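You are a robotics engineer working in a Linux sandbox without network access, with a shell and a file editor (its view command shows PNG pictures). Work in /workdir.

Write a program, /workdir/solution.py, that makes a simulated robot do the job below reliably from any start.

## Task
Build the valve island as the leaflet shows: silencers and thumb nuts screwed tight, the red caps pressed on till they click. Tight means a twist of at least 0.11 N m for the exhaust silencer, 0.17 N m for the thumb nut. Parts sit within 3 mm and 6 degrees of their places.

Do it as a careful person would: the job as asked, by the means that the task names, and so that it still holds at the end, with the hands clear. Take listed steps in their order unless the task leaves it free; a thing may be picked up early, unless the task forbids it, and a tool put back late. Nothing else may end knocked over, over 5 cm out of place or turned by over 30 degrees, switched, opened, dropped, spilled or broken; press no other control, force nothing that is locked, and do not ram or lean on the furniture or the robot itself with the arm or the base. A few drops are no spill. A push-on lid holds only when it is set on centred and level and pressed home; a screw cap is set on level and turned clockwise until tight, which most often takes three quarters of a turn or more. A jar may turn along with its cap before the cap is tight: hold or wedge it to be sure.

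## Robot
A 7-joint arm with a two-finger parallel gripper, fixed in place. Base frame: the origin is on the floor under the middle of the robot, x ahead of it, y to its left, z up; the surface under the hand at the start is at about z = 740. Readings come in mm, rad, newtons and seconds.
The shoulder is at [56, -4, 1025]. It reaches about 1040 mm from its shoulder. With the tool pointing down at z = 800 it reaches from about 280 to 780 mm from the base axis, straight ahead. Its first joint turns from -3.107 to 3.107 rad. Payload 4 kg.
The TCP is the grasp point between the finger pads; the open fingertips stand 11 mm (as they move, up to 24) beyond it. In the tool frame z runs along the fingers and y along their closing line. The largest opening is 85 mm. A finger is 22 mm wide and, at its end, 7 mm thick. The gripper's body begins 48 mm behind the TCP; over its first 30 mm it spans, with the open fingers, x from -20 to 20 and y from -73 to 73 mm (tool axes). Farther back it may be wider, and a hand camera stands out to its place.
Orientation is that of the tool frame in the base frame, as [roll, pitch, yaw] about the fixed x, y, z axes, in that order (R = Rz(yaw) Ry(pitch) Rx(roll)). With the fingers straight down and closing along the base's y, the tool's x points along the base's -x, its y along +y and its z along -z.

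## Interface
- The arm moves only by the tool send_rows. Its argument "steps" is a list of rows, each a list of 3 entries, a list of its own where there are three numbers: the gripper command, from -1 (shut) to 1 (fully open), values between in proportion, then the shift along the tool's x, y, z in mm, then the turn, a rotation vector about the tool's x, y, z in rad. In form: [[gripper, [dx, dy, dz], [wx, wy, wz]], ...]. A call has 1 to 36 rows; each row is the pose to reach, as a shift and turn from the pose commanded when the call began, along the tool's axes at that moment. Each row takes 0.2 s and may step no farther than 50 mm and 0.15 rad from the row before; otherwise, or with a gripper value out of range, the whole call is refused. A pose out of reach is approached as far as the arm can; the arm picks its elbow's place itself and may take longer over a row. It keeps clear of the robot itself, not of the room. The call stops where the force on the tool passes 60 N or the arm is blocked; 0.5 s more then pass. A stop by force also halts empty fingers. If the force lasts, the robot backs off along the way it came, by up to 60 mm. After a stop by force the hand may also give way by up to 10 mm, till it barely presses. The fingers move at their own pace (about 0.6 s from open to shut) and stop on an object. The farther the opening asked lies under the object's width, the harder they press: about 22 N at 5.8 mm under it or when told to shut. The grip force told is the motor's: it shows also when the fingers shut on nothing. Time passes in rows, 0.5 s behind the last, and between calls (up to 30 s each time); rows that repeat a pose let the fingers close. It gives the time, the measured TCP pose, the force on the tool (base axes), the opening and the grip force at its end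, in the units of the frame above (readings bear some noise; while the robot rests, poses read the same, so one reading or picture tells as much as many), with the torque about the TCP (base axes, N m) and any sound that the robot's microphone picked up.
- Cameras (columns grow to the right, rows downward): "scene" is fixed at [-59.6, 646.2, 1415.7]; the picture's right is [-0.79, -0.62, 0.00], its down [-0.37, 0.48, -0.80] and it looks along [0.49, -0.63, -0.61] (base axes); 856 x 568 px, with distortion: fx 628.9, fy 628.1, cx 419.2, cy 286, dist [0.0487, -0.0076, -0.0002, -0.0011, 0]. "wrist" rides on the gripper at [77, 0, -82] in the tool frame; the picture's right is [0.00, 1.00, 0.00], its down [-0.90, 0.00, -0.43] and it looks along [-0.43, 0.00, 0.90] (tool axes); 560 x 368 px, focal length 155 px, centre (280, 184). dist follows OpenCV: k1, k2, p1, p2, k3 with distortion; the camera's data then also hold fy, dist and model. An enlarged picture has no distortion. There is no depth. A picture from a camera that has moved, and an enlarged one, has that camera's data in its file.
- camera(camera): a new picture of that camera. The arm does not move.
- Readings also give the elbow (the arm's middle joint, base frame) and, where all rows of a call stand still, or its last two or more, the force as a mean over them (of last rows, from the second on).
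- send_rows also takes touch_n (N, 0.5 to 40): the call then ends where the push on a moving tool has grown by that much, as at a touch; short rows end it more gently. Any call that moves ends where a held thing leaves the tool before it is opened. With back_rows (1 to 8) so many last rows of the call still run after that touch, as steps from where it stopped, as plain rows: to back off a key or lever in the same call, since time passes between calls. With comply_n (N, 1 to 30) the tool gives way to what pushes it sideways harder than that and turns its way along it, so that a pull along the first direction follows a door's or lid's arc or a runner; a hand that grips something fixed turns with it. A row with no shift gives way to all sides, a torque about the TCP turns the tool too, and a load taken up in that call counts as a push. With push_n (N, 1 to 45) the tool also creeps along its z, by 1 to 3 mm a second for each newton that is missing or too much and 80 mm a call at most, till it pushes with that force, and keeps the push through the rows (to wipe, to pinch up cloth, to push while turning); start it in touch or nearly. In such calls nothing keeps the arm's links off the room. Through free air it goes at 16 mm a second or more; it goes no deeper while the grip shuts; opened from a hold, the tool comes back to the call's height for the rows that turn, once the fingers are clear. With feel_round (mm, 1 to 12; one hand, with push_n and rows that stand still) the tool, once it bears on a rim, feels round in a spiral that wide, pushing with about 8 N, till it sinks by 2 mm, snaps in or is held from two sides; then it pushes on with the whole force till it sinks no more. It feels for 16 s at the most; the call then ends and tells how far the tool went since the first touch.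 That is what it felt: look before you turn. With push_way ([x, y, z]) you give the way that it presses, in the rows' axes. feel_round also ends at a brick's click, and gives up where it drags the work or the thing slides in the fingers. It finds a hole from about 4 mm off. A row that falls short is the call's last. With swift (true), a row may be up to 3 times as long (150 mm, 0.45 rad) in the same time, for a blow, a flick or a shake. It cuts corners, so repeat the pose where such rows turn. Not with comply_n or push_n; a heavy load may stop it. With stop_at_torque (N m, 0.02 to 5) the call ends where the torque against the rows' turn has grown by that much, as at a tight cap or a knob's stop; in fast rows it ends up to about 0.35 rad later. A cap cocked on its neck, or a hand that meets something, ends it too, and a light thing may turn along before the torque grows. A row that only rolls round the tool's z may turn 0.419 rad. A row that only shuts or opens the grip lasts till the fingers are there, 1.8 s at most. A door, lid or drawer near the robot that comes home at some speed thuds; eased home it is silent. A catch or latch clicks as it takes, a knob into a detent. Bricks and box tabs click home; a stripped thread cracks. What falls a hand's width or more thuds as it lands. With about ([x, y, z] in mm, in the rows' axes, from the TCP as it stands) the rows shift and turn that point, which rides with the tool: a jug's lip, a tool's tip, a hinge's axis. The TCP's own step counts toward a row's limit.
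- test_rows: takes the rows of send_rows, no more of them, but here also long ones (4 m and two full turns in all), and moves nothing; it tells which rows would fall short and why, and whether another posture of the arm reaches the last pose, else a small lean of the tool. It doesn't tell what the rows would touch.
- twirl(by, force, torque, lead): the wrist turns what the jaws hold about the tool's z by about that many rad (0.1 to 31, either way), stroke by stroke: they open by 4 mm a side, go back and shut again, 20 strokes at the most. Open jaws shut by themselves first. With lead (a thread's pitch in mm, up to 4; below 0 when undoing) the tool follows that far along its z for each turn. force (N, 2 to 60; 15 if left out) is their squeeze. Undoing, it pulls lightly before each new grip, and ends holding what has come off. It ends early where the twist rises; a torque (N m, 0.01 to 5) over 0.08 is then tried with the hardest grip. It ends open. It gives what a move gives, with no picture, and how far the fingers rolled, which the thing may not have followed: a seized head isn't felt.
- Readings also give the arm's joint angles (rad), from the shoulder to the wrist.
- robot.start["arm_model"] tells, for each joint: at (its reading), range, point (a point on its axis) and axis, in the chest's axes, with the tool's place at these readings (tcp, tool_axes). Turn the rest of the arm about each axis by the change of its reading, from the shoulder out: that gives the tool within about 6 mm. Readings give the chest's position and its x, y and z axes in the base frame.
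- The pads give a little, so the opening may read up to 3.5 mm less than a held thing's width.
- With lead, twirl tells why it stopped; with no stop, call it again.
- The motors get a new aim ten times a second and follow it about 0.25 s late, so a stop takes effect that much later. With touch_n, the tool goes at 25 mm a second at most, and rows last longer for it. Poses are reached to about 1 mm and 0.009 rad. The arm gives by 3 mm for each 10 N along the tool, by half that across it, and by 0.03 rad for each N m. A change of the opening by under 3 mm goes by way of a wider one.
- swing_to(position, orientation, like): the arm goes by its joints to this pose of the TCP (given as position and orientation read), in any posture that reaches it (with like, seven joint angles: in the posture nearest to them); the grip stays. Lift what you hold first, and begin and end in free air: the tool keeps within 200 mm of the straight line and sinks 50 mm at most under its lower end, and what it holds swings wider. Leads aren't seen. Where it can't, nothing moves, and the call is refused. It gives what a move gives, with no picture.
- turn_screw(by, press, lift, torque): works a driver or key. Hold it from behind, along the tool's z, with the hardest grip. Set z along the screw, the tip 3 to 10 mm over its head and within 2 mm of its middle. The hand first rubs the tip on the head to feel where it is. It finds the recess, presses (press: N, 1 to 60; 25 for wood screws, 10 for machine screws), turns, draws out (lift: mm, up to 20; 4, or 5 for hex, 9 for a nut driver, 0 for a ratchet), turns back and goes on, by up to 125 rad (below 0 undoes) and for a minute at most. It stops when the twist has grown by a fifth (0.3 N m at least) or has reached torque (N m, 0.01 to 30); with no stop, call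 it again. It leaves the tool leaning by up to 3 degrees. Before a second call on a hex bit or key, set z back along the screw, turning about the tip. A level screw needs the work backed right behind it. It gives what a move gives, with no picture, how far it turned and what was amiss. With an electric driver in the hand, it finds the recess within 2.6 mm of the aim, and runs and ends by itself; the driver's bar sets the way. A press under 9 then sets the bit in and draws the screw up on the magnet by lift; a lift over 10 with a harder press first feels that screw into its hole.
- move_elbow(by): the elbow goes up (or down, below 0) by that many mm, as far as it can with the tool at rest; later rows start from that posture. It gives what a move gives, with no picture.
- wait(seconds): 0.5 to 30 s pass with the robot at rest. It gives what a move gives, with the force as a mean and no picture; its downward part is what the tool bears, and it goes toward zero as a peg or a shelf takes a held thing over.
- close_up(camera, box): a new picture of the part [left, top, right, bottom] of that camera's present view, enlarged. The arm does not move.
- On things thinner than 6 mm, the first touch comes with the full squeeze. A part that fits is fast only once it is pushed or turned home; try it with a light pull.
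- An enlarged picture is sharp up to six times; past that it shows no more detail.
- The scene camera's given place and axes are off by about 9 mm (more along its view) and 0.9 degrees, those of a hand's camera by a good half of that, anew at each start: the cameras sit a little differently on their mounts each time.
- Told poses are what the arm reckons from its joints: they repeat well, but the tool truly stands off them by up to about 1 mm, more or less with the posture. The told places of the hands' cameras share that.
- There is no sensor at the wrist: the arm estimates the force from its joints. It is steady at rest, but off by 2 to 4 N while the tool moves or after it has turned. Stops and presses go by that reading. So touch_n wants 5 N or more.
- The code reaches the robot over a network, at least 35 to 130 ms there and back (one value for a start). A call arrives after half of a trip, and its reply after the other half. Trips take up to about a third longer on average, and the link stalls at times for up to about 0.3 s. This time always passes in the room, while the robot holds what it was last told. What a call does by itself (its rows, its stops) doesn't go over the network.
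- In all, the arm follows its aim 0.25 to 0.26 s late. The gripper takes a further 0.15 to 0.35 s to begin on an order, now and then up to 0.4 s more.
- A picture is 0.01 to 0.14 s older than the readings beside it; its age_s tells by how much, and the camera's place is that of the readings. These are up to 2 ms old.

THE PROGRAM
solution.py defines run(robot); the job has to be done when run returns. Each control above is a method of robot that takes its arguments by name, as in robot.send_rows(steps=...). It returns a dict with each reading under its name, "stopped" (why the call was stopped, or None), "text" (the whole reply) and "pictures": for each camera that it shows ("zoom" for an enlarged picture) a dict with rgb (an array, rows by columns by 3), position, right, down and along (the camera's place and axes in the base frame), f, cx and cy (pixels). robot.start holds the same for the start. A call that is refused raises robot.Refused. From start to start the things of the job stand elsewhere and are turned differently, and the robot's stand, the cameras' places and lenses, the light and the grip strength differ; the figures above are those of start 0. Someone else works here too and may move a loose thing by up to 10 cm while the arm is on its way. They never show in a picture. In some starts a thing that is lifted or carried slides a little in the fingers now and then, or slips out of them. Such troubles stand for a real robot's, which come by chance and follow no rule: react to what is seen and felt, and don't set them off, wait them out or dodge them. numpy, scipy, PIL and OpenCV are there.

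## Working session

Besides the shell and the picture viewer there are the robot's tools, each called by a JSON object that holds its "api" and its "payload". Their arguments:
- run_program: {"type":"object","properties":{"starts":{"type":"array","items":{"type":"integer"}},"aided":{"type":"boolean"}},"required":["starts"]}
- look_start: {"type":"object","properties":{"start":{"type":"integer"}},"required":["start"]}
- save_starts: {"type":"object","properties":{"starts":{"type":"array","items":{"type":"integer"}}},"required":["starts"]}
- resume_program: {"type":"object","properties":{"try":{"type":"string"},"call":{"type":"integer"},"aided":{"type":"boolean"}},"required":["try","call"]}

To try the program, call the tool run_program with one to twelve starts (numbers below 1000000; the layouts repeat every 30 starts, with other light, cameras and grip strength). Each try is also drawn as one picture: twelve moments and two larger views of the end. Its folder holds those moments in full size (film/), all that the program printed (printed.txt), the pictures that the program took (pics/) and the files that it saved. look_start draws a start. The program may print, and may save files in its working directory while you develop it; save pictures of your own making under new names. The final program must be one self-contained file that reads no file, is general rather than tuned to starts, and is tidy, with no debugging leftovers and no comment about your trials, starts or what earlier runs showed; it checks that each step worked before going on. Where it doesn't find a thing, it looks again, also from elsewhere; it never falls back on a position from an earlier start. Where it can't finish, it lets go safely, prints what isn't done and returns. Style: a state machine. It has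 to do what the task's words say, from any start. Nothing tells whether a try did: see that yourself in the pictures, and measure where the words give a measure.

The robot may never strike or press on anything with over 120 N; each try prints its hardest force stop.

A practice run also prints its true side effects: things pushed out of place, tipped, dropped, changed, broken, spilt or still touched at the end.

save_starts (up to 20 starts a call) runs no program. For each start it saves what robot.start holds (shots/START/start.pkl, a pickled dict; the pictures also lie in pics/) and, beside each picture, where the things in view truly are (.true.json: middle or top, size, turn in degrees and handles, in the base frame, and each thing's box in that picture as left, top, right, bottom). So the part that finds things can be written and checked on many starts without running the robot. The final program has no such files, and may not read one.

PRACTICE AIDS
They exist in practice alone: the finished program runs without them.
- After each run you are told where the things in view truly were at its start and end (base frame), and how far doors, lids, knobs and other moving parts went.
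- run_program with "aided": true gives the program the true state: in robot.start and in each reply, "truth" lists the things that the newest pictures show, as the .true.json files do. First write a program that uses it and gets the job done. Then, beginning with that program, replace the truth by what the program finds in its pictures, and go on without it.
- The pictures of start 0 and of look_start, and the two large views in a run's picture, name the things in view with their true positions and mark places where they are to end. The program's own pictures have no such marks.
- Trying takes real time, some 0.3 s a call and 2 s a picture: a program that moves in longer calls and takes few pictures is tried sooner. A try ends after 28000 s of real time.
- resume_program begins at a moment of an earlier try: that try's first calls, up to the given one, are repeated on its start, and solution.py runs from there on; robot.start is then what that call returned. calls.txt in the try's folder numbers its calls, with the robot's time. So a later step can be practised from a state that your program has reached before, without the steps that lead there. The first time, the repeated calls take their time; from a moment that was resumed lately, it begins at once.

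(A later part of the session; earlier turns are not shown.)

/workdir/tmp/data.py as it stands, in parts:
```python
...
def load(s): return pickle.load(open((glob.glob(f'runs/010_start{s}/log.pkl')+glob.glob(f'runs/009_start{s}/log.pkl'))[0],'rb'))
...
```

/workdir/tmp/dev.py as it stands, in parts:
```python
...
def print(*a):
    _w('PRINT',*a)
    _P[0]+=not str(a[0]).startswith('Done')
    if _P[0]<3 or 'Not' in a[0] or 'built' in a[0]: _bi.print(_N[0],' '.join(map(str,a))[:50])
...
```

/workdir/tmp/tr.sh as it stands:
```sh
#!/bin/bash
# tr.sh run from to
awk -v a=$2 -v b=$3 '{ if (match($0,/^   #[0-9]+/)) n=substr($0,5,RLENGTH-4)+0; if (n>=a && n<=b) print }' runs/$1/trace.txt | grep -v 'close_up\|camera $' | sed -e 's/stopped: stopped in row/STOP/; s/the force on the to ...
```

{"api": "run_program", "payload": {"starts": [138,150,151,152,153,154,155,156,157,158,159,160]}}

```text
start 138: the program ran to its end; ended at 1406 s after 624 calls; force stops 0; side effects: none; picture: runs/029_start138/film.png
truly, at the start (base frame, mm): green air valve middle [284.0, 581.0, 775.0], turned -80.0 degrees; solenoid coil middle [375.0, 551.0, 756.0], turned 3.0 degrees; green air valve middle [290.0, 419.0, 775.0], turned -136.0 degrees; solenoid coil middle [479.0, 671.0, 752.0], turned -124.0 degrees; orange air valve middle [145.0, 438.0, 775.0], turned -31.0 degrees; solenoid coil middle [356.0, 220.0, 752.0], turned 77.0 degrees; orange air valve middle [425.0, 50.0, 771.0], turned 99.0 degrees; solenoid coil middle [320.0, 139.0, 752.0], turned 23.0 degrees; blanking block middle [478.0, 97.0, 754.0], turned 82.0 degrees; clamp bar middle [768.0, 86.0, 760.0], turned -48.0 degrees; coil cap middle [31.0, 459.0, 746.0], turned -54.0 degrees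; coil cap middle [558.0, 366.0, 746.0], turned 99.0 degrees; coil cap middle [197.0, 592.0, 750.0], turned 112.0 degrees; coil cap middle [297.0, 290.0, 746.0], turned -111.0 degrees; exhaust silencer middle [525.0, -11.0, 761.0], turned -53.0 degrees; thumb nut middle [657.0, -101.0, 749.0], turned -8.0 degrees
truly, at the end (base frame, mm): green air valve middle [505.0, 224.0, 802.0], turned -45.0 degrees; solenoid coil middle [514.0, 234.0, 811.0], turned -146.0 degrees; green air valve middle [430.0, 298.0, 802.0], turned -45.0 degrees; solenoid coil middle [539.0, 209.0, 811.0], turned -173.0 degrees; orange air valve middle [455.0, 274.0, 802.0], turned -45.0 degrees; solenoid coil middle [440.0, 307.0, 811.0], turned -43.0 degrees; orange air valve middle [530.0, 199.0, 802.0], turned -45.0 degrees; solenoid coil middle [464.0, 283.0, 811.0], turned -22.0 degrees; blanking block middle [480.0, 249.0, 785.0], turned -45.0 degrees; clamp bar middle [470.0, 239.0, 803.0], turned -45.0 degrees; coil cap middle [539.0, 208.0, 831.0], turned -159.0 degrees; coil cap middle [439.0, 307.0, 831.0], turned 68.0 degrees; coil cap middle [514.0, 234.0, 831.0], turned 67.0 degrees; coil cap middle [464.0, 283.0, 831.0], turned -171.0 degrees; exhaust silencer middle [585.0, 156.0, 784.0], turned -112.0 degrees; thumb nut middle [542.0, 168.0, 816.0], turned 12.0 degrees
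1 locate: the manifold is not in sight
131 carry: stopped in row 13: the held thing left the 
624 The valve island is built.

start 150: the program ran to its end; ended at 1246 s after 522 calls; force stops 0; side effects: none; picture: runs/029_start150/film.png
truly, at the start (base frame, mm): green air valve middle [286.0, 63.0, 771.0], turned 58.0 degrees; solenoid coil middle [583.0, 130.0, 756.0], turned 28.0 degrees; green air valve middle [533.0, 179.0, 775.0], turned -114.0 degrees; solenoid coil middle [552.0, 410.0, 752.0], turned -54.0 degrees; orange air valve middle [412.0, 207.0, 775.0], turned 79.0 degrees; solenoid coil middle [582.0, 14.0, 752.0], turned 86.0 degrees; orange air valve middle [355.0, -7.0, 771.0], turned -43.0 degrees; solenoid coil middle [326.0, 382.0, 752.0], turned -115.0 degrees; blanking block middle [392.0, -499.0, 754.0], turned 6.0 degrees; clamp bar middle [509.0, -410.0, 760.0], turned -58.0 degrees; coil cap middle [611.0, 202.0, 750.0], turned -82.0 degrees; coil cap middle [609.0, 249.0, 750.0], turned 105.0 degrees; coil cap middle [759.0, 137.0, 746.0], turned 176.0 degrees; coil cap middle [627.0, 383.0, 746.0], turned -83.0 degrees; exhaust silencer middle [619.0, -243.0, 761.0], turned -159.0 degrees; thumb nut middle [482.0, -617.0, 749.0], turned -120.0 degrees
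truly, at the end (base frame, mm): green air valve middle [465.0, -43.0, 802.0], turned -90.0 degrees; solenoid coil middle [478.0, -78.0, 811.0], turned -47.0 degrees; green air valve middle [465.0, -147.0, 802.0], turned -90.0 degrees; solenoid coil middle [479.0, -183.0, 811.0], turned 170.0 degrees; orange air valve middle [465.0, -183.0, 802.0], turned -90.0 degrees; solenoid coil middle [477.0, -43.0, 811.0], turned 41.0 degrees; orange air valve middle [465.0, -78.0, 802.0], turned -90.0 degrees; solenoid coil middle [478.0, -147.0, 811.0], turned 140.0 degrees; blanking block middle [465.0, -113.0, 785.0], turned -90.0 degrees; clamp bar middle [450.0, -113.0, 803.0], turned -90.0 degrees; coil cap middle [478.0, -43.0, 831.0], turned -97.0 degrees; coil cap middle [478.0, -78.0, 831.0], turned 0.0 degrees; coil cap middle [478.0, -147.0, 831.0], turned 161.0 degrees; coil cap middle [478.0, -183.0, 831.0], turned 156.0 degrees; exhaust silencer middle [473.0, -253.0, 784.0], turned -175.0 degrees; thumb nut middle [451.0, -214.0, 816.0], turned -102.0 degrees
522 The valve island is built.

start 151: the program ran to its end; ended at 1317 s after 574 calls; force stops 0; side effects: none; picture: runs/029_start151/film.png
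truly, at the start (base frame, mm): green air valve middle [190.0, 765.0, 771.0], turned -54.0 degrees; solenoid coil middle [376.0, 573.0, 756.0], turned -47.0 degrees; green air valve middle [411.0, 326.0, 771.0], turned -159.0 degrees; solenoid coil middle [162.0, 460.0, 752.0], turned -151.0 degrees; orange air valve middle [249.0, 617.0, 775.0], turned -96.0 degrees; solenoid coil middle [335.0, 375.0, 752.0], turned -64.0 degrees; orange air valve middle [611.0, 467.0, 771.0], turned 118.0 degrees; solenoid coil middle [275.0, 818.0, 752.0], turned 70.0 degrees; blanking block middle [554.0, 196.0, 754.0], turned 161.0 degrees; clamp bar middle [750.0, 186.0, 760.0], turned -53.0 degrees; coil cap middle [293.0, 748.0, 750.0], turned -119.0 degrees; coil cap middle [321.0, 581.0, 750.0], turned 139.0 degrees; coil cap middle [111.0, 691.0, 746.0], turned -79.0 degrees; coil cap middle [37.0, 593.0, 746.0], turned -54.0 degrees; exhaust silencer middle [451.0, 284.0, 761.0], turned 67.0 degrees; thumb nut middle [723.0, 361.0, 749.0], turned 23.0 degrees
truly, at the end (base frame, mm): green air valve middle [540.0, 331.0, 802.0], turned -45.0 degrees; solenoid coil middle [499.0, 389.0, 811.0], turned -122.0 degrees; green air valve middle [465.0, 405.0, 802.0], turned -45.0 degrees; solenoid coil middle [549.0, 340.0, 811.0], turned 134.0 degrees; orange air valve middle [565.0, 306.0, 802.0], turned -45.0 degrees; solenoid coil middle [475.0, 415.0, 811.0], turned -123.0 degrees; orange air valve middle [490.0, 380.0, 802.0], turned -45.0 degrees; solenoid coil middle [574.0, 316.0, 811.0], turned 85.0 degrees; blanking block middle [514.0, 355.0, 785.0], turned 135.0 degrees; clamp bar middle [505.0, 345.0, 803.0], turned -45.0 degrees; coil cap middle [499.0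, 389.0, 831.0], turned 107.0 degrees; coil cap middle [475.0, 414.0, 831.0], turned 124.0 degrees; coil cap middle [549.0, 340.0, 831.0], turned -124.0 degrees; coil cap middle [574.0, 315.0, 831.0], turned -160.0 degrees; exhaust silencer middle [421.0, 460.0, 784.0], turned 114.0 degrees; thumb nut middle [434.0, 417.0, 816.0], turned -49.0 degrees
574 The valve island is built.

start 152: the program ran to its end; ended at 1279 s after 527 calls; force stops 0; side effects: none; picture: runs/029_start152/film.png
truly, at the start (base frame, mm): green air valve middle [236.0, 248.0, 771.0], turned -90.0 degrees; solenoid coil middle [456.0, 511.0, 752.0], turned 72.0 degrees; green air valve middle [235.0, 386.0, 771.0], turned 21.0 degrees; solenoid coil middle [105.0, 375.0, 752.0], turned 158.0 degrees; orange air valve middle [122.0, 563.0, 775.0], turned 137.0 degrees; solenoid coil middle [543.0, 405.0, 752.0], turned -27.0 degrees; orange air valve middle [-30.0, 604.0, 750.0], turned -24.0 degrees; solenoid coil middle [161.0, 650.0, 756.0], turned 47.0 degrees; blanking block middle [524.0, -50.0, 754.0], turned -92.0 degrees; clamp bar middle [633.0, 84.0, 760.0], turned -39.0 degrees; coil cap middle [188.0, 810.0, 746.0], turned -173.0 degrees; coil cap middle [136.0, 617.0, 750.0], turned 130.0 degrees; coil cap middle [160.0, 701.0, 750.0], turned -144.0 degrees; coil cap middle [384.0, 471.0, 746.0], turned 28.0 degrees; exhaust silencer middle [450.0, 156.0, 761.0], turned -31.0 degrees; thumb nut middle [360.0, 234.0, 749.0], turned -141.0 degrees
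truly, at the end (base frame, mm): green air valve middle [433.0, 295.0, 802.0], turned -45.0 degrees; solenoid coil middle [368.0, 378.0, 811.0], turned 26.0 degrees; green air valve middle [359.0, 369.0, 802.0], turned -45.0 degrees; solenoid coil middle [443.0, 304.0, 811.0], turned 69.0 degrees; orange air valve middle [383.0, 345.0, 802.0], turned -45.0 degrees; solenoid coil middle [392.0, 354.0, 811.0], turned 33.0 degrees; orange air valve middle [458.0, 270.0, 802.0], turned -45.0 degrees; solenoid coil middle [467.0, 279.0, 811.0], turned 78.0 degrees; blanking block middle [408.0, 320.0, 785.0], turned -45.0 degrees; clamp bar middle [398.0, 309.0, 803.0], turned -45.0 degrees; coil cap middle [467.0, 279.0, 831.0], turned 112.0 degrees; coil cap middle [393.0, 354.0, 831.0], turned 144.0 degrees; coil cap middle [443.0, 304.0, 831.0], turned -174.0 degrees; coil cap middle [368.0, 378.0, 831.0], turned 13.0 degrees; exhaust silencer middle [513.0, 226.0, 784.0], turned -14.0 degrees; thumb nut middle [327.0, 381.0, 816.0], turned 127.0 degrees
527 The valve island is built.

start 153: the program ran to its end; ended at 1376 s after 583 calls; force stops 0; side effects: none; picture: runs/029_start153/film.png
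truly, at the start (base frame, mm): green air valve middle [173.0, 602.0, 775.0], turned -64.0 degrees; solenoid coil middle [123.0, 731.0, 752.0], turned -96.0 degrees; green air valve middle [143.0, 327.0, 771.0], turned 100.0 degrees; solenoid coil middle [383.0, 683.0, 752.0], turned -57.0 degrees; orange air valve middle [231.0, 242.0, 771.0], turned 157.0 degrees; solenoid coil middle [421.0, 428.0, 752.0], turned -121.0 degrees; orange air valve middle [558.0, 362.0, 771.0], turned -145.0 degrees; solenoid coil middle [283.0, 340.0, 752.0], turned 175.0 degrees; blanking block middle [655.0, 335.0, 754.0], turned -160.0 degrees; clamp bar middle [710.0, 49.0, 760.0], turned -60.0 degrees; coil cap middle [41.0, 507.0, 750.0], turned 75.0 degrees; coil cap middle [159.0, 487.0, 750.0], turned -32.0 degrees; coil cap middle [117.0, 585.0, 750.0], turned -58.0 degrees; coil cap middle [38.0, 568.0, 746.0], turned -135.0 degrees; exhaust silencer middle [583.0, 141.0, 761.0], turned -179.0 degrees; thumb nut middle [360.0, 211.0, 749.0], turned 21.0 degrees
truly, at the end (base frame, mm): green air valve middle [469.0, 259.0, 802.0], turned -45.0 degrees; solenoid coil middle [503.0, 244.0, 811.0], turned 8.0 degrees; green air valve middle [395.0, 333.0, 802.0], turned -45.0 degrees; solenoid coil middle [479.0, 268.0, 811.0], turned 166.0 degrees; orange air valve middle [494.0, 235.0, 802.0], turned -45.0 degrees; solenoid coil middle [404.0, 342.0, 811.0], turned -166.0 degrees; orange air valve middle [420.0, 309.0, 802.0], turned -45.0 degrees; solenoid coil middle [429.0, 318.0, 811.0], turned 26.0 degrees; blanking block middle [444.0, 283.0, 785.0], turned 135.0 degrees; clamp bar middle [435.0, 274.0, 803.0], turned 135.0 degrees; coil cap middle [478.0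, 268.0, 831.0], turned 30.0 degrees; coil cap middle [404.0, 343.0, 831.0], turned -107.0 degrees; coil cap middle [429.0, 318.0, 831.0], turned -162.0 degrees; coil cap middle [503.0, 244.0, 831.0], turned 120.0 degrees; exhaust silencer middle [351.0, 389.0, 784.0], turned 135.0 degrees; thumb nut middle [363.0, 346.0, 816.0], turned -30.0 degrees
583 The valve island is built.

start 154: the program ran to its end; ended at 1247 s after 525 calls; force stops 0; side effects: none; picture: runs/029_start154/film.png
truly, at the start (base frame, mm): green air valve middle [268.0, 635.0, 775.0], turned 174.0 degrees; solenoid coil middle [274.0, 345.0, 752.0], turned 65.0 degrees; green air valve middle [409.0, 591.0, 771.0], turned 45.0 degrees; solenoid coil middle [200.0, 624.0, 756.0], turned -150.0 degrees; orange air valve middle [204.0, 736.0, 775.0], turned -136.0 degrees; solenoid coil middle [189.0, 318.0, 752.0], turned 136.0 degrees; orange air valve middle [409.0, 458.0, 771.0], turned 100.0 degrees; solenoid coil middle [142.0, 490.0, 756.0], turned -130.0 degrees; blanking block middle [713.0, 4.0, 754.0], turned -124.0 degrees; clamp bar middle [655.0, 223.0, 760.0], turned -41.0 degrees; coil cap middle [161.0, 660.0, 750.0], turned 40.0 degrees; coil cap middle [8.0, 717.0, 746.0], turned 87.0 degrees; coil cap middle [84.0, 418.0, 746.0], turned 172.0 degrees; coil cap middle [203.0, 248.0, 746.0], turned -125.0 degrees; exhaust silencer middle [550.0, 415.0, 761.0], turned 61.0 degrees; thumb nut middle [795.0, 321.0, 749.0], turned 171.0 degrees
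truly, at the end (base frame, mm): green air valve middle [434.0, 295.0, 802.0], turned -45.0 degrees; solenoid coil middle [368.0, 379.0, 811.0], turned -11.0 degrees; green air valve middle [359.0, 369.0, 802.0], turned -45.0 degrees; solenoid coil middle [467.0, 280.0, 811.0], turned -120.0 degrees; orange air valve middle [458.0, 270.0, 802.0], turned -45.0 degrees; solenoid coil middle [393.0, 354.0, 811.0], turned 166.0 degrees; orange air valve middle [384.0, 345.0, 802.0], turned -45.0 degrees; solenoid coil middle [443.0, 304.0, 811.0], turned 155.0 degrees; blanking block middle [409.0, 320.0, 785.0], turned 135.0 degrees; clamp bar middle [399.0, 309.0, 803.0], turned -45.0 degrees; coil cap middle [443.0, 304.0, 831.0], turned 11.0 degrees; coil cap middle [467.0, 280.0, 831.0], turned -18.0 degrees; coil cap middle [393.0, 354.0, 831.0], turned -156.0 degrees; coil cap middle [368.0, 378.0, 831.0], turned -140.0 degrees; exhaust silencer middle [315.0, 424.0, 784.0], turned 79.0 degrees; thumb nut middle [470.0, 238.0, 816.0], turned -135.0 degrees
525 The valve island is built.

start 155: the program ran to its end; ended at 1307 s after 563 calls; force stops 0; side effects: none; picture: runs/029_start155/film.png
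truly, at the start (base frame, mm): green air valve middle [608.0, 1.0, 771.0], turned -108.0 degrees; solenoid coil middle [587.0, -54.0, 752.0], turned -118.0 degrees; green air valve middle [555.0, 137.0, 775.0], turned -10.0 degrees; solenoid coil middle [640.0, 165.0, 752.0], turned 75.0 degrees; orange air valve middle [361.0, -178.0, 771.0], turned -147.0 degrees; solenoid coil middle [436.0, 133.0, 756.0], turned -9.0 degrees; orange air valve middle [287.0, 254.0, 771.0], turned 35.0 degrees; solenoid coil middle [650.0, 60.0, 752.0], turned 42.0 degrees; blanking block middle [473.0, -345.0, 754.0], turned 148.0 degrees; clamp bar middle [571.0, -426.0, 760.0], turned -81.0 degrees; coil cap middle [653.0, 210.0, 746.0], turned 99.0 degrees; coil cap middle [295.0, -30.0, 746.0], turned -5.0 degrees; coil cap middle [497.0, 382.0, 746.0], turned 163.0 degrees; coil cap middle [520.0, 287.0, 750.0], turned -93.0 degrees; exhaust silencer middle [566.0, -138.0, 761.0], turned 41.0 degrees; thumb nut middle [327.0, -356.0, 749.0], turned -145.0 degrees
truly, at the end (base frame, mm): green air valve middle [464.0, -44.0, 802.0], turned -90.0 degrees; solenoid coil middle [477.0, -44.0, 811.0], turned -163.0 degrees; green air valve middle [464.0, -148.0, 802.0], turned -90.0 degrees; solenoid coil middle [478.0, -183.0, 811.0], turned -30.0 degrees; orange air valve middle [464.0, -79.0, 802.0], turned -90.0 degrees; solenoid coil middle [478.0, -79.0, 811.0], turned -84.0 degrees; orange air valve middle [464.0, -183.0, 802.0], turned -90.0 degrees; solenoid coil middle [478.0, -148.0, 811.0], turned -1.0 degrees; blanking block middle [464.0, -113.0, 785.0], turned 90.0 degrees; clamp bar middle [450.0, -113.0, 803.0], turned -90.0 degrees; coil cap middle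 [477.0, -79.0, 831.0], turned 24.0 degrees; coil cap middle [477.0, -44.0, 831.0], turned -25.0 degrees; coil cap middle [477.0, -183.0, 831.0], turned 57.0 degrees; coil cap middle [477.0, -148.0, 831.0], turned -123.0 degrees; exhaust silencer middle [472.0, -253.0, 784.0], turned 71.0 degrees; thumb nut middle [450.0, -12.0, 816.0], turned 120.0 degrees
74 carry: stopped in row 9: the held thing left the t
96 set_down: the part does not show in the fingers
563 The valve island is built.

start 156: the program ran to its end; ended at 1420 s after 601 calls; force stops 0; side effects: none; picture: runs/029_start156/film.png
truly, at the start (base frame, mm): green air valve middle [349.0, 235.0, 771.0], turned -170.0 degrees; solenoid coil middle [49.0, 539.0, 752.0], turned -62.0 degrees; green air valve middle [118.0, 592.0, 750.0], turned 0.0 degrees; solenoid coil middle [62.0, 371.0, 752.0], turned 121.0 degrees; orange air valve middle [135.0, 480.0, 775.0], turned 128.0 degrees; solenoid coil middle [211.0, 693.0, 752.0], turned -166.0 degrees; orange air valve middle [283.0, 181.0, 771.0], turned -137.0 degrees; solenoid coil middle [423.0, 671.0, 752.0], turned 10.0 degrees; blanking block middle [652.0, 79.0, 754.0], turned 83.0 degrees; clamp bar middle [737.0, 125.0, 760.0], turned -63.0 degrees; coil cap middle [511.0, 423.0, 746.0], turned -82.0 degrees; coil cap middle [499.0, 356.0, 746.0], turned -105.0 degrees; coil cap middle [303.0, 657.0, 746.0], turned -129.0 degrees; coil cap middle [237.0, 468.0, 750.0], turned -166.0 degrees; exhaust silencer middle [648.0, 247.0, 761.0], turned 38.0 degrees; thumb nut middle [841.0, -34.0, 749.0], turned 134.0 degrees
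truly, at the end (base frame, mm): green air valve middle [430.0, 298.0, 802.0], turned -45.0 degrees; solenoid coil middle [539.0, 209.0, 811.0], turned 73.0 degrees; green air valve middle [504.0, 224.0, 802.0], turned -45.0 degrees; solenoid coil middle [465.0, 283.0, 811.0], turned 46.0 degrees; orange air valve middle [530.0, 199.0, 802.0], turned -45.0 degrees; solenoid coil middle [513.0, 233.0, 811.0], turned 29.0 degrees; orange air valve middle [455.0, 273.0, 802.0], turned -45.0 degrees; solenoid coil middle [440.0, 307.0, 811.0], turned 123.0 degrees; blanking block middle [479.0, 249.0, 785.0], turned -45.0 degrees; clamp bar middle [470.0, 239.0, 803.0], turned -45.0 degrees; coil cap middle [464.0, 283.0, 831.0], turned -142.0 degrees; coil cap middle [440.0, 307.0, 831.0], turned -149.0 degrees; coil cap middle [539.0, 208.0, 831.0], turned 110.0 degrees; coil cap middle [513.0, 233.0, 831.0], turned 163.0 degrees; exhaust silencer middle [584.0, 156.0, 784.0], turned 27.0 degrees; thumb nut middle [541.0, 168.0, 816.0], turned 34.0 degrees
601 The valve island is built.

start 157: the program ran to its end; ended at 1377 s after 590 calls; force stops 0; side effects: none; picture: runs/029_start157/film.png
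truly, at the start (base frame, mm): green air valve middle [246.0, 511.0, 775.0], turned 43.0 degrees; solenoid coil middle [571.0, 505.0, 752.0], turned 124.0 degrees; green air valve middle [297.0, 365.0, 771.0], turned 109.0 degrees; solenoid coil middle [223.0, 441.0, 756.0], turned -105.0 degrees; orange air valve middle [253.0, 304.0, 771.0], turned -78.0 degrees; solenoid coil middle [269.0, 665.0, 756.0], turned 145.0 degrees; orange air valve middle [86.0, 652.0, 771.0], turned -57.0 degrees; solenoid coil middle [612.0, 281.0, 752.0], turned 39.0 degrees; blanking block middle [666.0, 274.0, 754.0], turned -41.0 degrees; clamp bar middle [782.0, 119.0, 760.0], turned -33.0 degrees; coil cap middle [225.0, 600.0, 750.0], turned 3.0 degrees; coil cap middle [152.0, 385.0, 746.0], turned 13.0 degrees; coil cap middle [384.0, 312.0, 746.0], turned 147.0 degrees; coil cap middle [106.0, 532.0, 750.0], turned -122.0 degrees; exhaust silencer middle [486.0, 175.0, 761.0], turned -143.0 degrees; thumb nut middle [523.0, 425.0, 749.0], turned -108.0 degrees
truly, at the end (base frame, mm): green air valve middle [505.0, 295.0, 802.0], turned -45.0 degrees; solenoid coil middle [539.0, 280.0, 811.0], turned -121.0 degrees; green air valve middle [430.0, 369.0, 802.0], turned -45.0 degrees; solenoid coil middle [465.0, 354.0, 811.0], turned 90.0 degrees; orange air valve middle [455.0, 345.0, 802.0], turned -45.0 degrees; solenoid coil middle [514.0, 304.0, 811.0], turned 71.0 degrees; orange air valve middle [529.0, 270.0, 802.0], turned -45.0 degrees; solenoid coil middle [439.0, 379.0, 811.0], turned 10.0 degrees; blanking block middle [480.0, 320.0, 785.0], turned -45.0 degrees; clamp bar middle [470.0, 310.0, 803.0], turned -45.0 degrees; coil cap middle [514.0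, 304.0, 831.0], turned -27.0 degrees; coil cap middle [465.0, 354.0, 831.0], turned -77.0 degrees; coil cap middle [439.0, 379.0, 831.0], turned 147.0 degrees; coil cap middle [539.0, 280.0, 831.0], turned 178.0 degrees; exhaust silencer middle [386.0, 424.0, 784.0], turned -81.0 degrees; thumb nut middle [398.0, 381.0, 816.0], turned 144.0 degrees
403 carry: stopped in row 9: the held thing left the t
590 The valve island is built.

start 158: the program ran to its end; ended at 1288 s after 564 calls; force stops 0; side effects: none; picture: runs/029_start158/film.png
truly, at the start (base frame, mm): green air valve middle [263.0, 291.0, 771.0], turned -132.0 degrees; solenoid coil middle [315.0, 501.0, 756.0], turned 179.0 degrees; green air valve middle [171.0, 363.0, 771.0], turned 9.0 degrees; solenoid coil middle [300.0, 321.0, 752.0], turned 123.0 degrees; orange air valve middle [414.0, 673.0, 771.0], turned -53.0 degrees; solenoid coil middle [62.0, 489.0, 752.0], turned 47.0 degrees; orange air valve middle [334.0, 255.0, 771.0], turned 87.0 degrees; solenoid coil middle [490.0, 439.0, 752.0], turned -115.0 degrees; blanking block middle [583.0, -20.0, 754.0], turned -122.0 degrees; clamp bar middle [811.0, 132.0, 760.0], turned -37.0 degrees; coil cap middle [297.0, 398.0, 746.0], turned -138.0 degrees; coil cap middle [157.0, 484.0, 750.0], turned -4.0 degrees; coil cap middle [482.0, 197.0, 746.0], turned 26.0 degrees; coil cap middle [171.0, 528.0, 750.0], turned -178.0 degrees; exhaust silencer middle [664.0, 169.0, 761.0], turned -123.0 degrees; thumb nut middle [779.0, -39.0, 749.0], turned -173.0 degrees
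truly, at the end (base frame, mm): green air valve middle [430.0, 369.0, 802.0], turned -45.0 degrees; solenoid coil middle [514.0, 304.0, 811.0], turned 119.0 degrees; green air valve middle [505.0, 295.0, 802.0], turned -45.0 degrees; solenoid coil middle [465.0, 353.0, 811.0], turned 47.0 degrees; orange air valve middle [529.0, 270.0, 802.0], turned -45.0 degrees; solenoid coil middle [538.0, 279.0, 811.0], turned 61.0 degrees; orange air valve middle [455.0, 344.0, 802.0], turned -45.0 degrees; solenoid coil middle [440.0, 378.0, 811.0], turned -160.0 degrees; blanking block middle [480.0, 319.0, 785.0], turned 135.0 degrees; clamp bar middle [470.0, 310.0, 803.0], turned -45.0 degrees; coil cap middle [439.0, 378.0, 831.0], turned 163.0 degrees; coil cap middle [514.0, 304.0, 831.0], turned -19.0 degrees; coil cap middle [465.0, 353.0, 831.0], turned -19.0 degrees; coil cap middle [538.0, 279.0, 831.0], turned 92.0 degrees; exhaust silencer middle [386.0, 424.0, 784.0], turned -89.0 degrees; thumb nut middle [541.0, 238.0, 816.0], turned -124.0 degrees
201 grip: the blanking block is not between the finger
564 The valve island is built.

start 159: the program ran to its end; ended at 1201 s after 524 calls; force stops 0; side effects: none; picture: runs/029_start159/film.png
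truly, at the start (base frame, mm): green air valve middle [610.0, 39.0, 771.0], turned -60.0 degrees; solenoid coil middle [570.0, 231.0, 756.0], turned 120.0 degrees; green air valve middle [395.0, 45.0, 771.0], turned -5.0 degrees; solenoid coil middle [598.0, 415.0, 756.0], turned -44.0 degrees; orange air valve middle [376.0, 511.0, 771.0], turned 69.0 degrees; solenoid coil middle [340.0, 56.0, 752.0], turned -109.0 degrees; orange air valve middle [679.0, 52.0, 771.0], turned 131.0 degrees; solenoid coil middle [402.0, -106.0, 752.0], turned 150.0 degrees; blanking block middle [328.0, -160.0, 754.0], turned -2.0 degrees; clamp bar middle [702.0, -285.0, 760.0], turned -94.0 degrees; coil cap middle [700.0, 320.0, 746.0], turned 20.0 degrees; coil cap middle [413.0, 99.0, 746.0], turned 95.0 degrees; coil cap middle [600.0, 494.0, 746.0], turned 175.0 degrees; coil cap middle [407.0, 326.0, 750.0], turned -176.0 degrees; exhaust silencer middle [587.0, -213.0, 761.0], turned -30.0 degrees; thumb nut middle [499.0, -449.0, 749.0], turned 138.0 degrees
truly, at the end (base frame, mm): green air valve middle [515.0, 57.0, 802.0], turned -90.0 degrees; solenoid coil middle [528.0, 57.0, 811.0], turned 44.0 degrees; green air valve middle [515.0, -48.0, 802.0], turned -90.0 degrees; solenoid coil middle [529.0, -83.0, 811.0], turned -30.0 degrees; orange air valve middle [515.0, -83.0, 802.0], turned -90.0 degrees; solenoid coil middle [529.0, -48.0, 811.0], turned -169.0 degrees; orange air valve middle [515.0, 22.0, 802.0], turned -90.0 degrees; solenoid coil middle [528.0, 22.0, 811.0], turned -136.0 degrees; blanking block middle [515.0, -13.0, 785.0], turned -90.0 degrees; clamp bar middle [501.0, -13.0, 803.0], turned -90.0 degrees; coil cap middle [528.0, -48.0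, 831.0], turned -11.0 degrees; coil cap middle [528.0, 57.0, 831.0], turned 79.0 degrees; coil cap middle [528.0, -83.0, 831.0], turned 55.0 degrees; coil cap middle [528.0, 22.0, 831.0], turned -131.0 degrees; exhaust silencer middle [523.0, 127.0, 784.0], turned 1.0 degrees; thumb nut middle [501.0, -114.0, 816.0], turned -136.0 degrees
1 locate: the manifold is not in sight
524 The valve island is built.

start 160: the program ran to its end; ended at 1322 s after 574 calls; force stops 0; side effects: none; picture: runs/029_start160/film.png
truly, at the start (base frame, mm): green air valve middle [116.0, 835.0, 771.0], turned -75.0 degrees; solenoid coil middle [65.0, 576.0, 756.0], turned -156.0 degrees; green air valve middle [258.0, 298.0, 771.0], turned 0.0 degrees; solenoid coil middle [83.0, 628.0, 756.0], turned -98.0 degrees; orange air valve middle [219.0, 370.0, 771.0], turned 154.0 degrees; solenoid coil middle [142.0, 544.0, 756.0], turned -110.0 degrees; orange air valve middle [348.0, 227.0, 771.0], turned 171.0 degrees; solenoid coil middle [-63.0, 630.0, 752.0], turned 47.0 degrees; blanking block middle [564.0, 147.0, 754.0], turned -60.0 degrees; clamp bar middle [635.0, 219.0, 760.0], turned -71.0 degrees; coil cap middle [368.0, 512.0, 746.0], turned -75.0 degrees; coil cap middle [76.0, 377.0, 746.0], turned -61.0 degrees; coil cap middle [174.0, 677.0, 750.0], turned 106.0 degrees; coil cap middle [210.0, 558.0, 750.0], turned 81.0 degrees; exhaust silencer middle [511.0, 177.0, 761.0], turned 57.0 degrees; thumb nut middle [496.0, 373.0, 749.0], turned 25.0 degrees
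truly, at the end (base frame, mm): green air valve middle [398.0, 330.0, 802.0], turned -45.0 degrees; solenoid coil middle [358.0, 389.0, 811.0], turned -149.0 degrees; green air valve middle [323.0, 404.0, 802.0], turned -45.0 degrees; solenoid coil middle [407.0, 339.0, 811.0], turned 168.0 degrees; orange air valve middle [348.0, 380.0, 802.0], turned -45.0 degrees; solenoid coil middle [333.0, 413.0, 811.0], turned 175.0 degrees; orange air valve middle [423.0, 306.0, 802.0], turned -45.0 degrees; solenoid coil middle [432.0, 315.0, 811.0], turned 47.0 degrees; blanking block middle [373.0, 355.0, 785.0], turned 135.0 degrees; clamp bar middle [363.0, 345.0, 803.0], turned -45.0 degrees; coil cap middle [332.0, 413.0, 831.0], turned -90.0 degrees; coil cap middle [407.0, 339.0, 831.0], turned -108.0 degrees; coil cap middle [432.0, 315.0, 831.0], turned 17.0 degrees; coil cap middle [357.0, 389.0, 831.0], turned 112.0 degrees; exhaust silencer middle [478.0, 261.0, 784.0], turned -42.0 degrees; thumb nut middle [292.0, 416.0, 816.0], turned -43.0 degrees
74 carry: stopped in row 8: the held thing left the t
574 The valve island is built.
```

```bash
cd /workdir && cat tmp/ver.py; python3 - <<'E'
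import pickle,glob,re
for d in sorted(glob.glob('runs/029_start*')):
    L=pickle.load(open(d+'/log.pkl','rb'))
    tw=[(k['torque'],r.get('stopped')) for n,k,r in L if n=='twirl' and isinstance(r,dict) and r.get('stopped')]
    heard=[str(r.get('heard')) for n,k,r in L if isinstance(r,dict) and r.get('heard')]
    print(d[5:],[(t,re.findall(r'([\d.]+) N m',s)) for t,s in tw], sum('click' in h or 'snap' in h for h in heard), [h[:30] for h in heard if 'click' not in h and 'snap' not in h])
print(tw[0][1]); print(tw[-1][1]); print(heard)
E
```

```text
import sys,re,glob
for d in sorted(glob.glob('runs/%s_*'%sys.argv[1])):
    seat=st=None; tw={}; ck={}; h={}; ev=[]; done=0; fmax=0
    for l in open(d+'/trace.txt'):
        m=re.match(r'(\w+) \[(.*?)\] cpu',l)
        if m: st,seat=m[1],m[2]
        if 'twirl' in l and 'stopped' in l:
            m=re.search(r'([\d.]+) N m',l); tw.setdefault(seat,[]).append(m[1] if m else '?')
        if 'heard' in l and re.search('click|snap',l) and 'cap' in seat: ck[seat]=ck.get(seat,0)+1
        if 'heard' in l and re.search('crack',l): ev.append('CRACK')
        m=re.match(r'  SEATED (.*?) \d ([\d.]+) \[.*, (.*)\] tilt',l)
        if m: h[seat]=float(m[3])
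        m=re.search(r' F \[(.*?)\]',l)
        if m: fmax=max(fmax,sum(float(x)**2 for x in m[1].split(','))**.5)
        if l.startswith('PRINT Done'): done+=1
        elif l.startswith('PRINT'): ev.append(l[6:].split(':')[0]+(':drop' if 'left the' in l else ''))
        if st=='press' and l.startswith('press'): ev.append('press')
    print(d[5:],done,'tw',[v[-1] for k,v in sorted(tw.items())],'clicks',len(ck),'h',[round(v,1) for k,v in sorted(h.items()) if re.match('sil|thumb|red',k)],'F%.0f'%fmax,ev)
029_start138 [(0.17, []), (0.17, []), (0.23, []), (0.23, ['0.20']), (0.23, [])] 4 []
029_start150 [(0.17, []), (0.17, []), (0.23, []), (0.23, []), (0.23, [])] 4 []
029_start151 [(0.17, []), (0.17, []), (0.23, []), (0.23, []), (0.23, [])] 4 []
029_start152 [(0.17, []), (0.17, []), (0.23, ['0.19']), (0.23, []), (0.23, []), (0.23, [])] 4 []
029_start153 [(0.17, []), (0.17, []), (0.23, []), (0.23, ['0.22']), (0.23, [])] 4 []
029_start154 [(0.17, []), (0.17, []), (0.23, []), (0.23, []), (0.23, [])] 4 []
029_start155 [(0.17, []), (0.17, []), (0.23, []), (0.23, []), (0.23, [])] 4 []
029_start156 [(0.17, []), (0.17, []), (0.23, []), (0.23, []), (0.23, []), (0.23, [])] 4 []
029_start157 [(0.17, []), (0.17, []), (0.23, []), (0.23, []), (0.23, [])] 4 []
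029_start158 [(0.17, []), (0.17, []), (0.23, []), (0.23, []), (0.23, [])] 4 []
029_start159 [(0.17, []), (0.17, []), (0.23, []), (0.23, ['0.20']), (0.23, [])] 4 []
029_start160 [(0.17, []), (0.17, []), (0.23, []), (0.23, []), (0.23, [])] 4 []
the twist at the wrist rose to the torque asked for
the twist at the wrist rose to the torque asked for
['snap', 'snap', 'snap', 'snap']
```

```bash
cd /workdir && tmp/tr.sh 029_start155 68 125 170; echo ------; tmp/tr.sh 029_start158 194 215 170
```

```text
   #69 t200 1  [24.5,101.4,52.2] gap 35.6 F [-1.1,0.6,-2.2] j3 0.22 j7 0.16
   #70 t202 10 {'touch_n': 7} [24.0,101.4,5.7] gap 35.6 F [-1.9,0.9,-0.9] j3 0.20 j7 0.18
grip [silencer in port 2] cpu 33 
   #72 t204 1  [23.9,101.4,5.5] gap 22.1 F [-1.6,0.8,-1.8] j3 0.20 j7 0.18
  SEEMING silencer [-0.02,0.47,0.23] hold [-0.17,0.05,36.19]
carry [silencer in port 2] cpu 33 
   #74 t206 11  [96.5,49.4,85.3] gap 0.0 F [0.1,-1.7,-0.5] j3 0.28 j7 0.20 STOP 9: the held thing left the tool; the commanded pose is 
PRINT carry: stopped in row 9: the held thing left the tool; the commanded pose is now the measured one
recover [silencer in port 2] cpu 34 
   #75 t207 1  [94.3,51.0,85.6] gap 9.9 F [0.1,-2.0,-0.7] j3 0.28 j7 0.20
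   #76 t208 3  [93.9,51.5,140.5] gap 9.9 F [0.0,-0.3,-1.1] j3 0.29 j7 0.17
search [silencer in port 2] cpu 34 
   #77 t212 15  [93.7,48.5,159.0] gap 9.9 F [1.6,0.2,1.3] j3 -0.16 j7 1.77
inspect [silencer in port 2] cpu 36 silencer(L) 0.79 [46.0,94.0,-16.0]
   #79 t218 14  [53.8,54.4,107.7] gap 9.9 F [1.5,-1.6,-0.4] j3 0.25 j7 0.15
   #81 t222 12  [49.5,92.9,107.1] gap 9.9 F [0.4,-0.7,1.2] j3 0.07 j7 1.12
decide [silencer in port 2] cpu 37 silencer(L) 0.75 [46.0,95.0,-16.0]
  GRASP final False open 35 tilt 46 goal [70.0,125.0,-31.0] up 1.0 CANT
pick [silencer in port 2] cpu 40 silencer(L) 0.75 [46.0,95.0,-16.0]
   #83 t230 22  [144.9,74.4,78.5] gap 34.7 F [-2.2,-1.0,1.8] j3 0.27 j7 -0.60
   #84 t232 6  [112.7,79.8,36.0] gap 34.7 F [-0.8,-1.5,-0.9] j3 0.29 j7 -0.76
   #86 t233 1  [106.6,80.6,30.1] gap 34.7 F [-1.2,-0.8,1.7] j3 0.28 j7 -0.75
   #87 t236 10 {'touch_n': 7} [72.7,86.7,-2.3] gap 34.7 F [-0.9,-2.5,-0.2] j3 0.26 j7 -0.71
grip [silencer in port 2] cpu 41 
   #89 t237 1  [73.2,86.5,-2.1] gap 22.3 F [-1.4,-1.9,0.4] j3 0.26 j7 -0.71
  SEEMING silencer [0.18,0.42,-0.21] hold [19.28,2.54,26.46]
set_down [silencer in port 2] cpu 41 
   #91 t244 27  [149.4,73.6,75.2] gap 22.3 F [2.0,1.6,-2.2] j3 -0.37 j7 2.08
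   #92 t246 6  [86.4,114.3,25.6] gap 22.3 F [2.4,2.2,-1.9] j3 -0.45 j7 2.26
   #93 t247 move_ 0 {'by': 200} [87.2,114.6,25.6] gap 22.3 F [2.3,1.8,-2.8] j3 -0.17 j7 2.41
  GAUGE silencer [-0.1,0.12,1.29] 0.234 mark 0.70
unload [silencer in port 2] cpu 42 
set_down [silencer in port 2] cpu 42 
   #95 t252 13  [50.6,109.4,30.4] gap 0.0 F [2.6,0.8,-0.3] j3 -0.19 j7 2.41
PRINT set_down: the part does not show in the fingers
recover [silencer in port 2] cpu 44 
   #97 t255 1  [50.6,109.3,30.5] gap 9.9 F [1.6,1.0,-0.1] j3 -0.19 j7 2.41
   #98 t256 3  [72.3,78.7,71.0] gap 9.9 F [1.4,-1.4,-4.2] j3 -0.15 j7 2.33
search [silencer in port 2] cpu 44 
   #99 t259 10  [48.8,109.1,159.6] gap 9.9 F [-0.2,-1.0,-0.4] j3 0.25 j7 1.99
inspect [silencer in port 2] cpu 46 silencer(L) 0.93 [70.0,95.0,-16.0]
   #101 t265 15  [76.9,58.3,108.4] gap 9.9 F [3.3,0.9,-0.2] j3 0.72 j7 0.43
   #102 t266 move_ 0 {'by': 200} [77.1,58.3,108.6] gap 9.9 F [3.2,0.0,-2.4] j3 0.42 j7 0.26
   #104 t271 12  [74.0,97.7,106.5] gap 9.9 F [2.3,-0.9,-0.4] j3 0.20 j7 1.21
decide [silencer in port 2] cpu 48 silencer(L) 0.93 [69.0,95.0,-16.0]
  GRASP final False open 29 tilt 55 goal [130.0,-160.0,-31.0] up 1.0 
pick [silencer in port 2] cpu 49 silencer(L) 0.93 [69.0,95.0,-16.0]
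   #106 t276 16  [144.7,80.8,26.7] gap 28.8 F [2.0,-0.2,-1.5] j3 -0.35 j7 2.28
   #108 t278 1  [138.7,82.1,21.7] gap 28.8 F [1.9,2.7,-1.1] j3 -0.35 j7 2.29
   #109 t280 10 {'touch_n': 7} [101.2,88.7,-5.4] gap 28.8 F [0.1,-2.7,-3.3] j3 -0.36 j7 2.31
grip [silencer in port 2] cpu 50 
   #111 t282 1  [101.1,88.8,-5.5] gap 21.6 F [-0.3,-2.6,-3.3] j3 -0.36 j7 2.31
  SEEMING silencer [-0.11,0.03,0.09] hold [16.88,2.22,30.15]
set_down [silencer in port 2] cpu 50 
   #113 t288 29  [137.2,-144.9,29.5] gap 21.6 F [0.0,-4.4,-1.3] j3 0.40 j7 0.38
   #114 t290 move_ 0 {'by': 200} [137.2,-145.1,28.7] gap 21.6 F [-1.3,-4.7,0.9] j3 0.29 j7 0.31
  GAUGE silencer [0.08,0.1,-0.25] 0.004 mark 0.90
   #116 t291 2  [137.6,-145.0,4.3] gap 21.6 F [-1.6,-4.0,2.1] j3 0.28 j7 0.30
   #117 t293 5 {'touch_n': 7} [137.5,-144.9,-0.8] gap 21.6 F [1.4,0.3,2.6] j3 0.28 j7 0.30
   #118 t294 1  [137.4,-144.8,-0.8] gap 36.3 F [1.7,0.5,-1.7] j3 0.28 j7 0.30
   #119 t296 4  [154.9,-109.0,34.5] gap 36.3 F [1.4,0.8,-1.5] j3 0.28 j7 0.29
inspect [silencer in port 2] cpu 51 silencer 1.00 [130.0,-160.0,-31.0]
   #120 t299 11  [104.3,-184.9,118.7] gap 36.3 F [1.9,2.2,-2.0] j3 0.38 j7 0.15
   #121 t300 move_ 0 {'by': 200} [104.8,-184.7,118.3] gap 36.3 F [1.2,1.8,-2.3] j3 0.38 j7 0.15
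decide [silencer in port 2] cpu 51 silencer 0.86 [130.0,-160.0,-31.0]
  GRASP final True open 35 tilt 0 goal [140.0,8.0,-8.0] up 1.0 
pick [silencer in port 2] cpu 51 silencer 0.86 [130.0,-160.0,-31.0]
   #123 t302 4  [130.6,-159.9,59.8] gap 35.6 F [2.2,2.2,-2.5] j3 0.33 j7 0.20
   #125 t304 1  [130.5,-160.5,52.1] gap 35.6 F [2.0,1.0,-2.5] j3 0.32 j7 0.21
------
  SEAT orange valve [0.0,0.0] 0.30
  SEATED orange valve 1 0.90 [-0.49,0.09,-0.44] tilt 0.3
PRINT Done: check orange valve in pocket 5
inspect [blanking block in pocket 3] cpu 50 blanking block 0.78 [313.0,-168.0,-31.0]
   #195 t460 9  [287.2,-192.1,110.3] gap 60.0 F [0.7,-0.2,-1.5] j3 0.10 j7 0.07
decide [blanking block in pocket 3] cpu 51 blanking block 0.95 [314.0,-168.0,-31.0]
  GRASP final True open 65 tilt 0 goal [0.0,0.0,0.0] up 1.0 
pick [blanking block in pocket 3] cpu 51 blanking block 0.95 [314.0,-168.0,-31.0]
   #197 t464 10  [313.3,-167.5,52.9] gap 65.3 F [0.2,0.2,-0.3] j3 -0.17 j7 0.94
   #199 t465 1  [315.2,-168.1,45.6] gap 65.3 F [0.6,-0.7,0.1] j3 -0.17 j7 0.94
   #200 t468 10 {'touch_n': 7} [315.0,-168.5,-1.1] gap 65.3 F [-0.5,1.4,-1.0] j3 -0.16 j7 0.93
grip [blanking block in pocket 3] cpu 51 
PRINT grip: the blanking block is not between the fingers
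recover [blanking block in pocket 3] cpu 51 
   #202 t469 1  [315.0,-168.6,-1.2] gap 75.1 F [-0.7,1.6,-1.4] j3 -0.15 j7 0.92
   #203 t470 3  [314.8,-168.1,53.6] gap 75.1 F [-1.0,1.1,-2.2] j3 -0.17 j7 0.93
search [blanking block in pocket 3] cpu 51 
   #204 t472 9  [312.8,-167.8,159.7] gap 75.1 F [-0.3,1.0,-0.3] j3 -0.38 j7 1.66
   #205 t474 move_ 0 {'by': 200} [312.4,-167.0,158.6] gap 75.1 F [-0.6,0.8,0.2] j3 -0.12 j7 1.79
inspect [blanking block in pocket 3] cpu 52 blanking block 0.93 [408.0,-194.0,-31.0]
   #207 t479 16  [379.3,-213.4,112.1] gap 75.1 F [0.4,1.3,-2.1] j3 0.36 j7 0.20
   #208 t480 move_ 0 {'by': 200} [379.1,-213.3,112.0] gap 75.1 F [-0.5,1.1,-1.6] j3 0.13 j7 0.07
decide [blanking block in pocket 3] cpu 53 blanking block 0.96 [407.0,-193.0,-31.0]
  GRASP final True open 65 tilt 0 goal [0.0,0.0,0.0] up 1.0 
pick [blanking block in pocket 3] cpu 53 blanking block 0.96 [407.0,-193.0,-31.0]
   #210 t484 11  [407.3,-193.2,53.8] gap 65.3 F [-0.3,0.7,-0.3] j3 -0.16 j7 1.07
   #212 t485 1  [407.0,-192.7,46.6] gap 65.3 F [-0.3,1.3,0.1] j3 -0.16 j7 1.07
   #213 t487 10 {'touch_n': 7} [407.2,-193.3,-1.3] gap 65.3 F [0.8,-1.4,-0.4] j3 -0.15 j7 1.06
grip [blanking block in pocket 3] cpu 53 
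   #215 t489 1  [407.3,-193.8,-0.9] gap 52.0 F [0.1,-1.3,-1.5] j3 -0.16 j7 1.06
```

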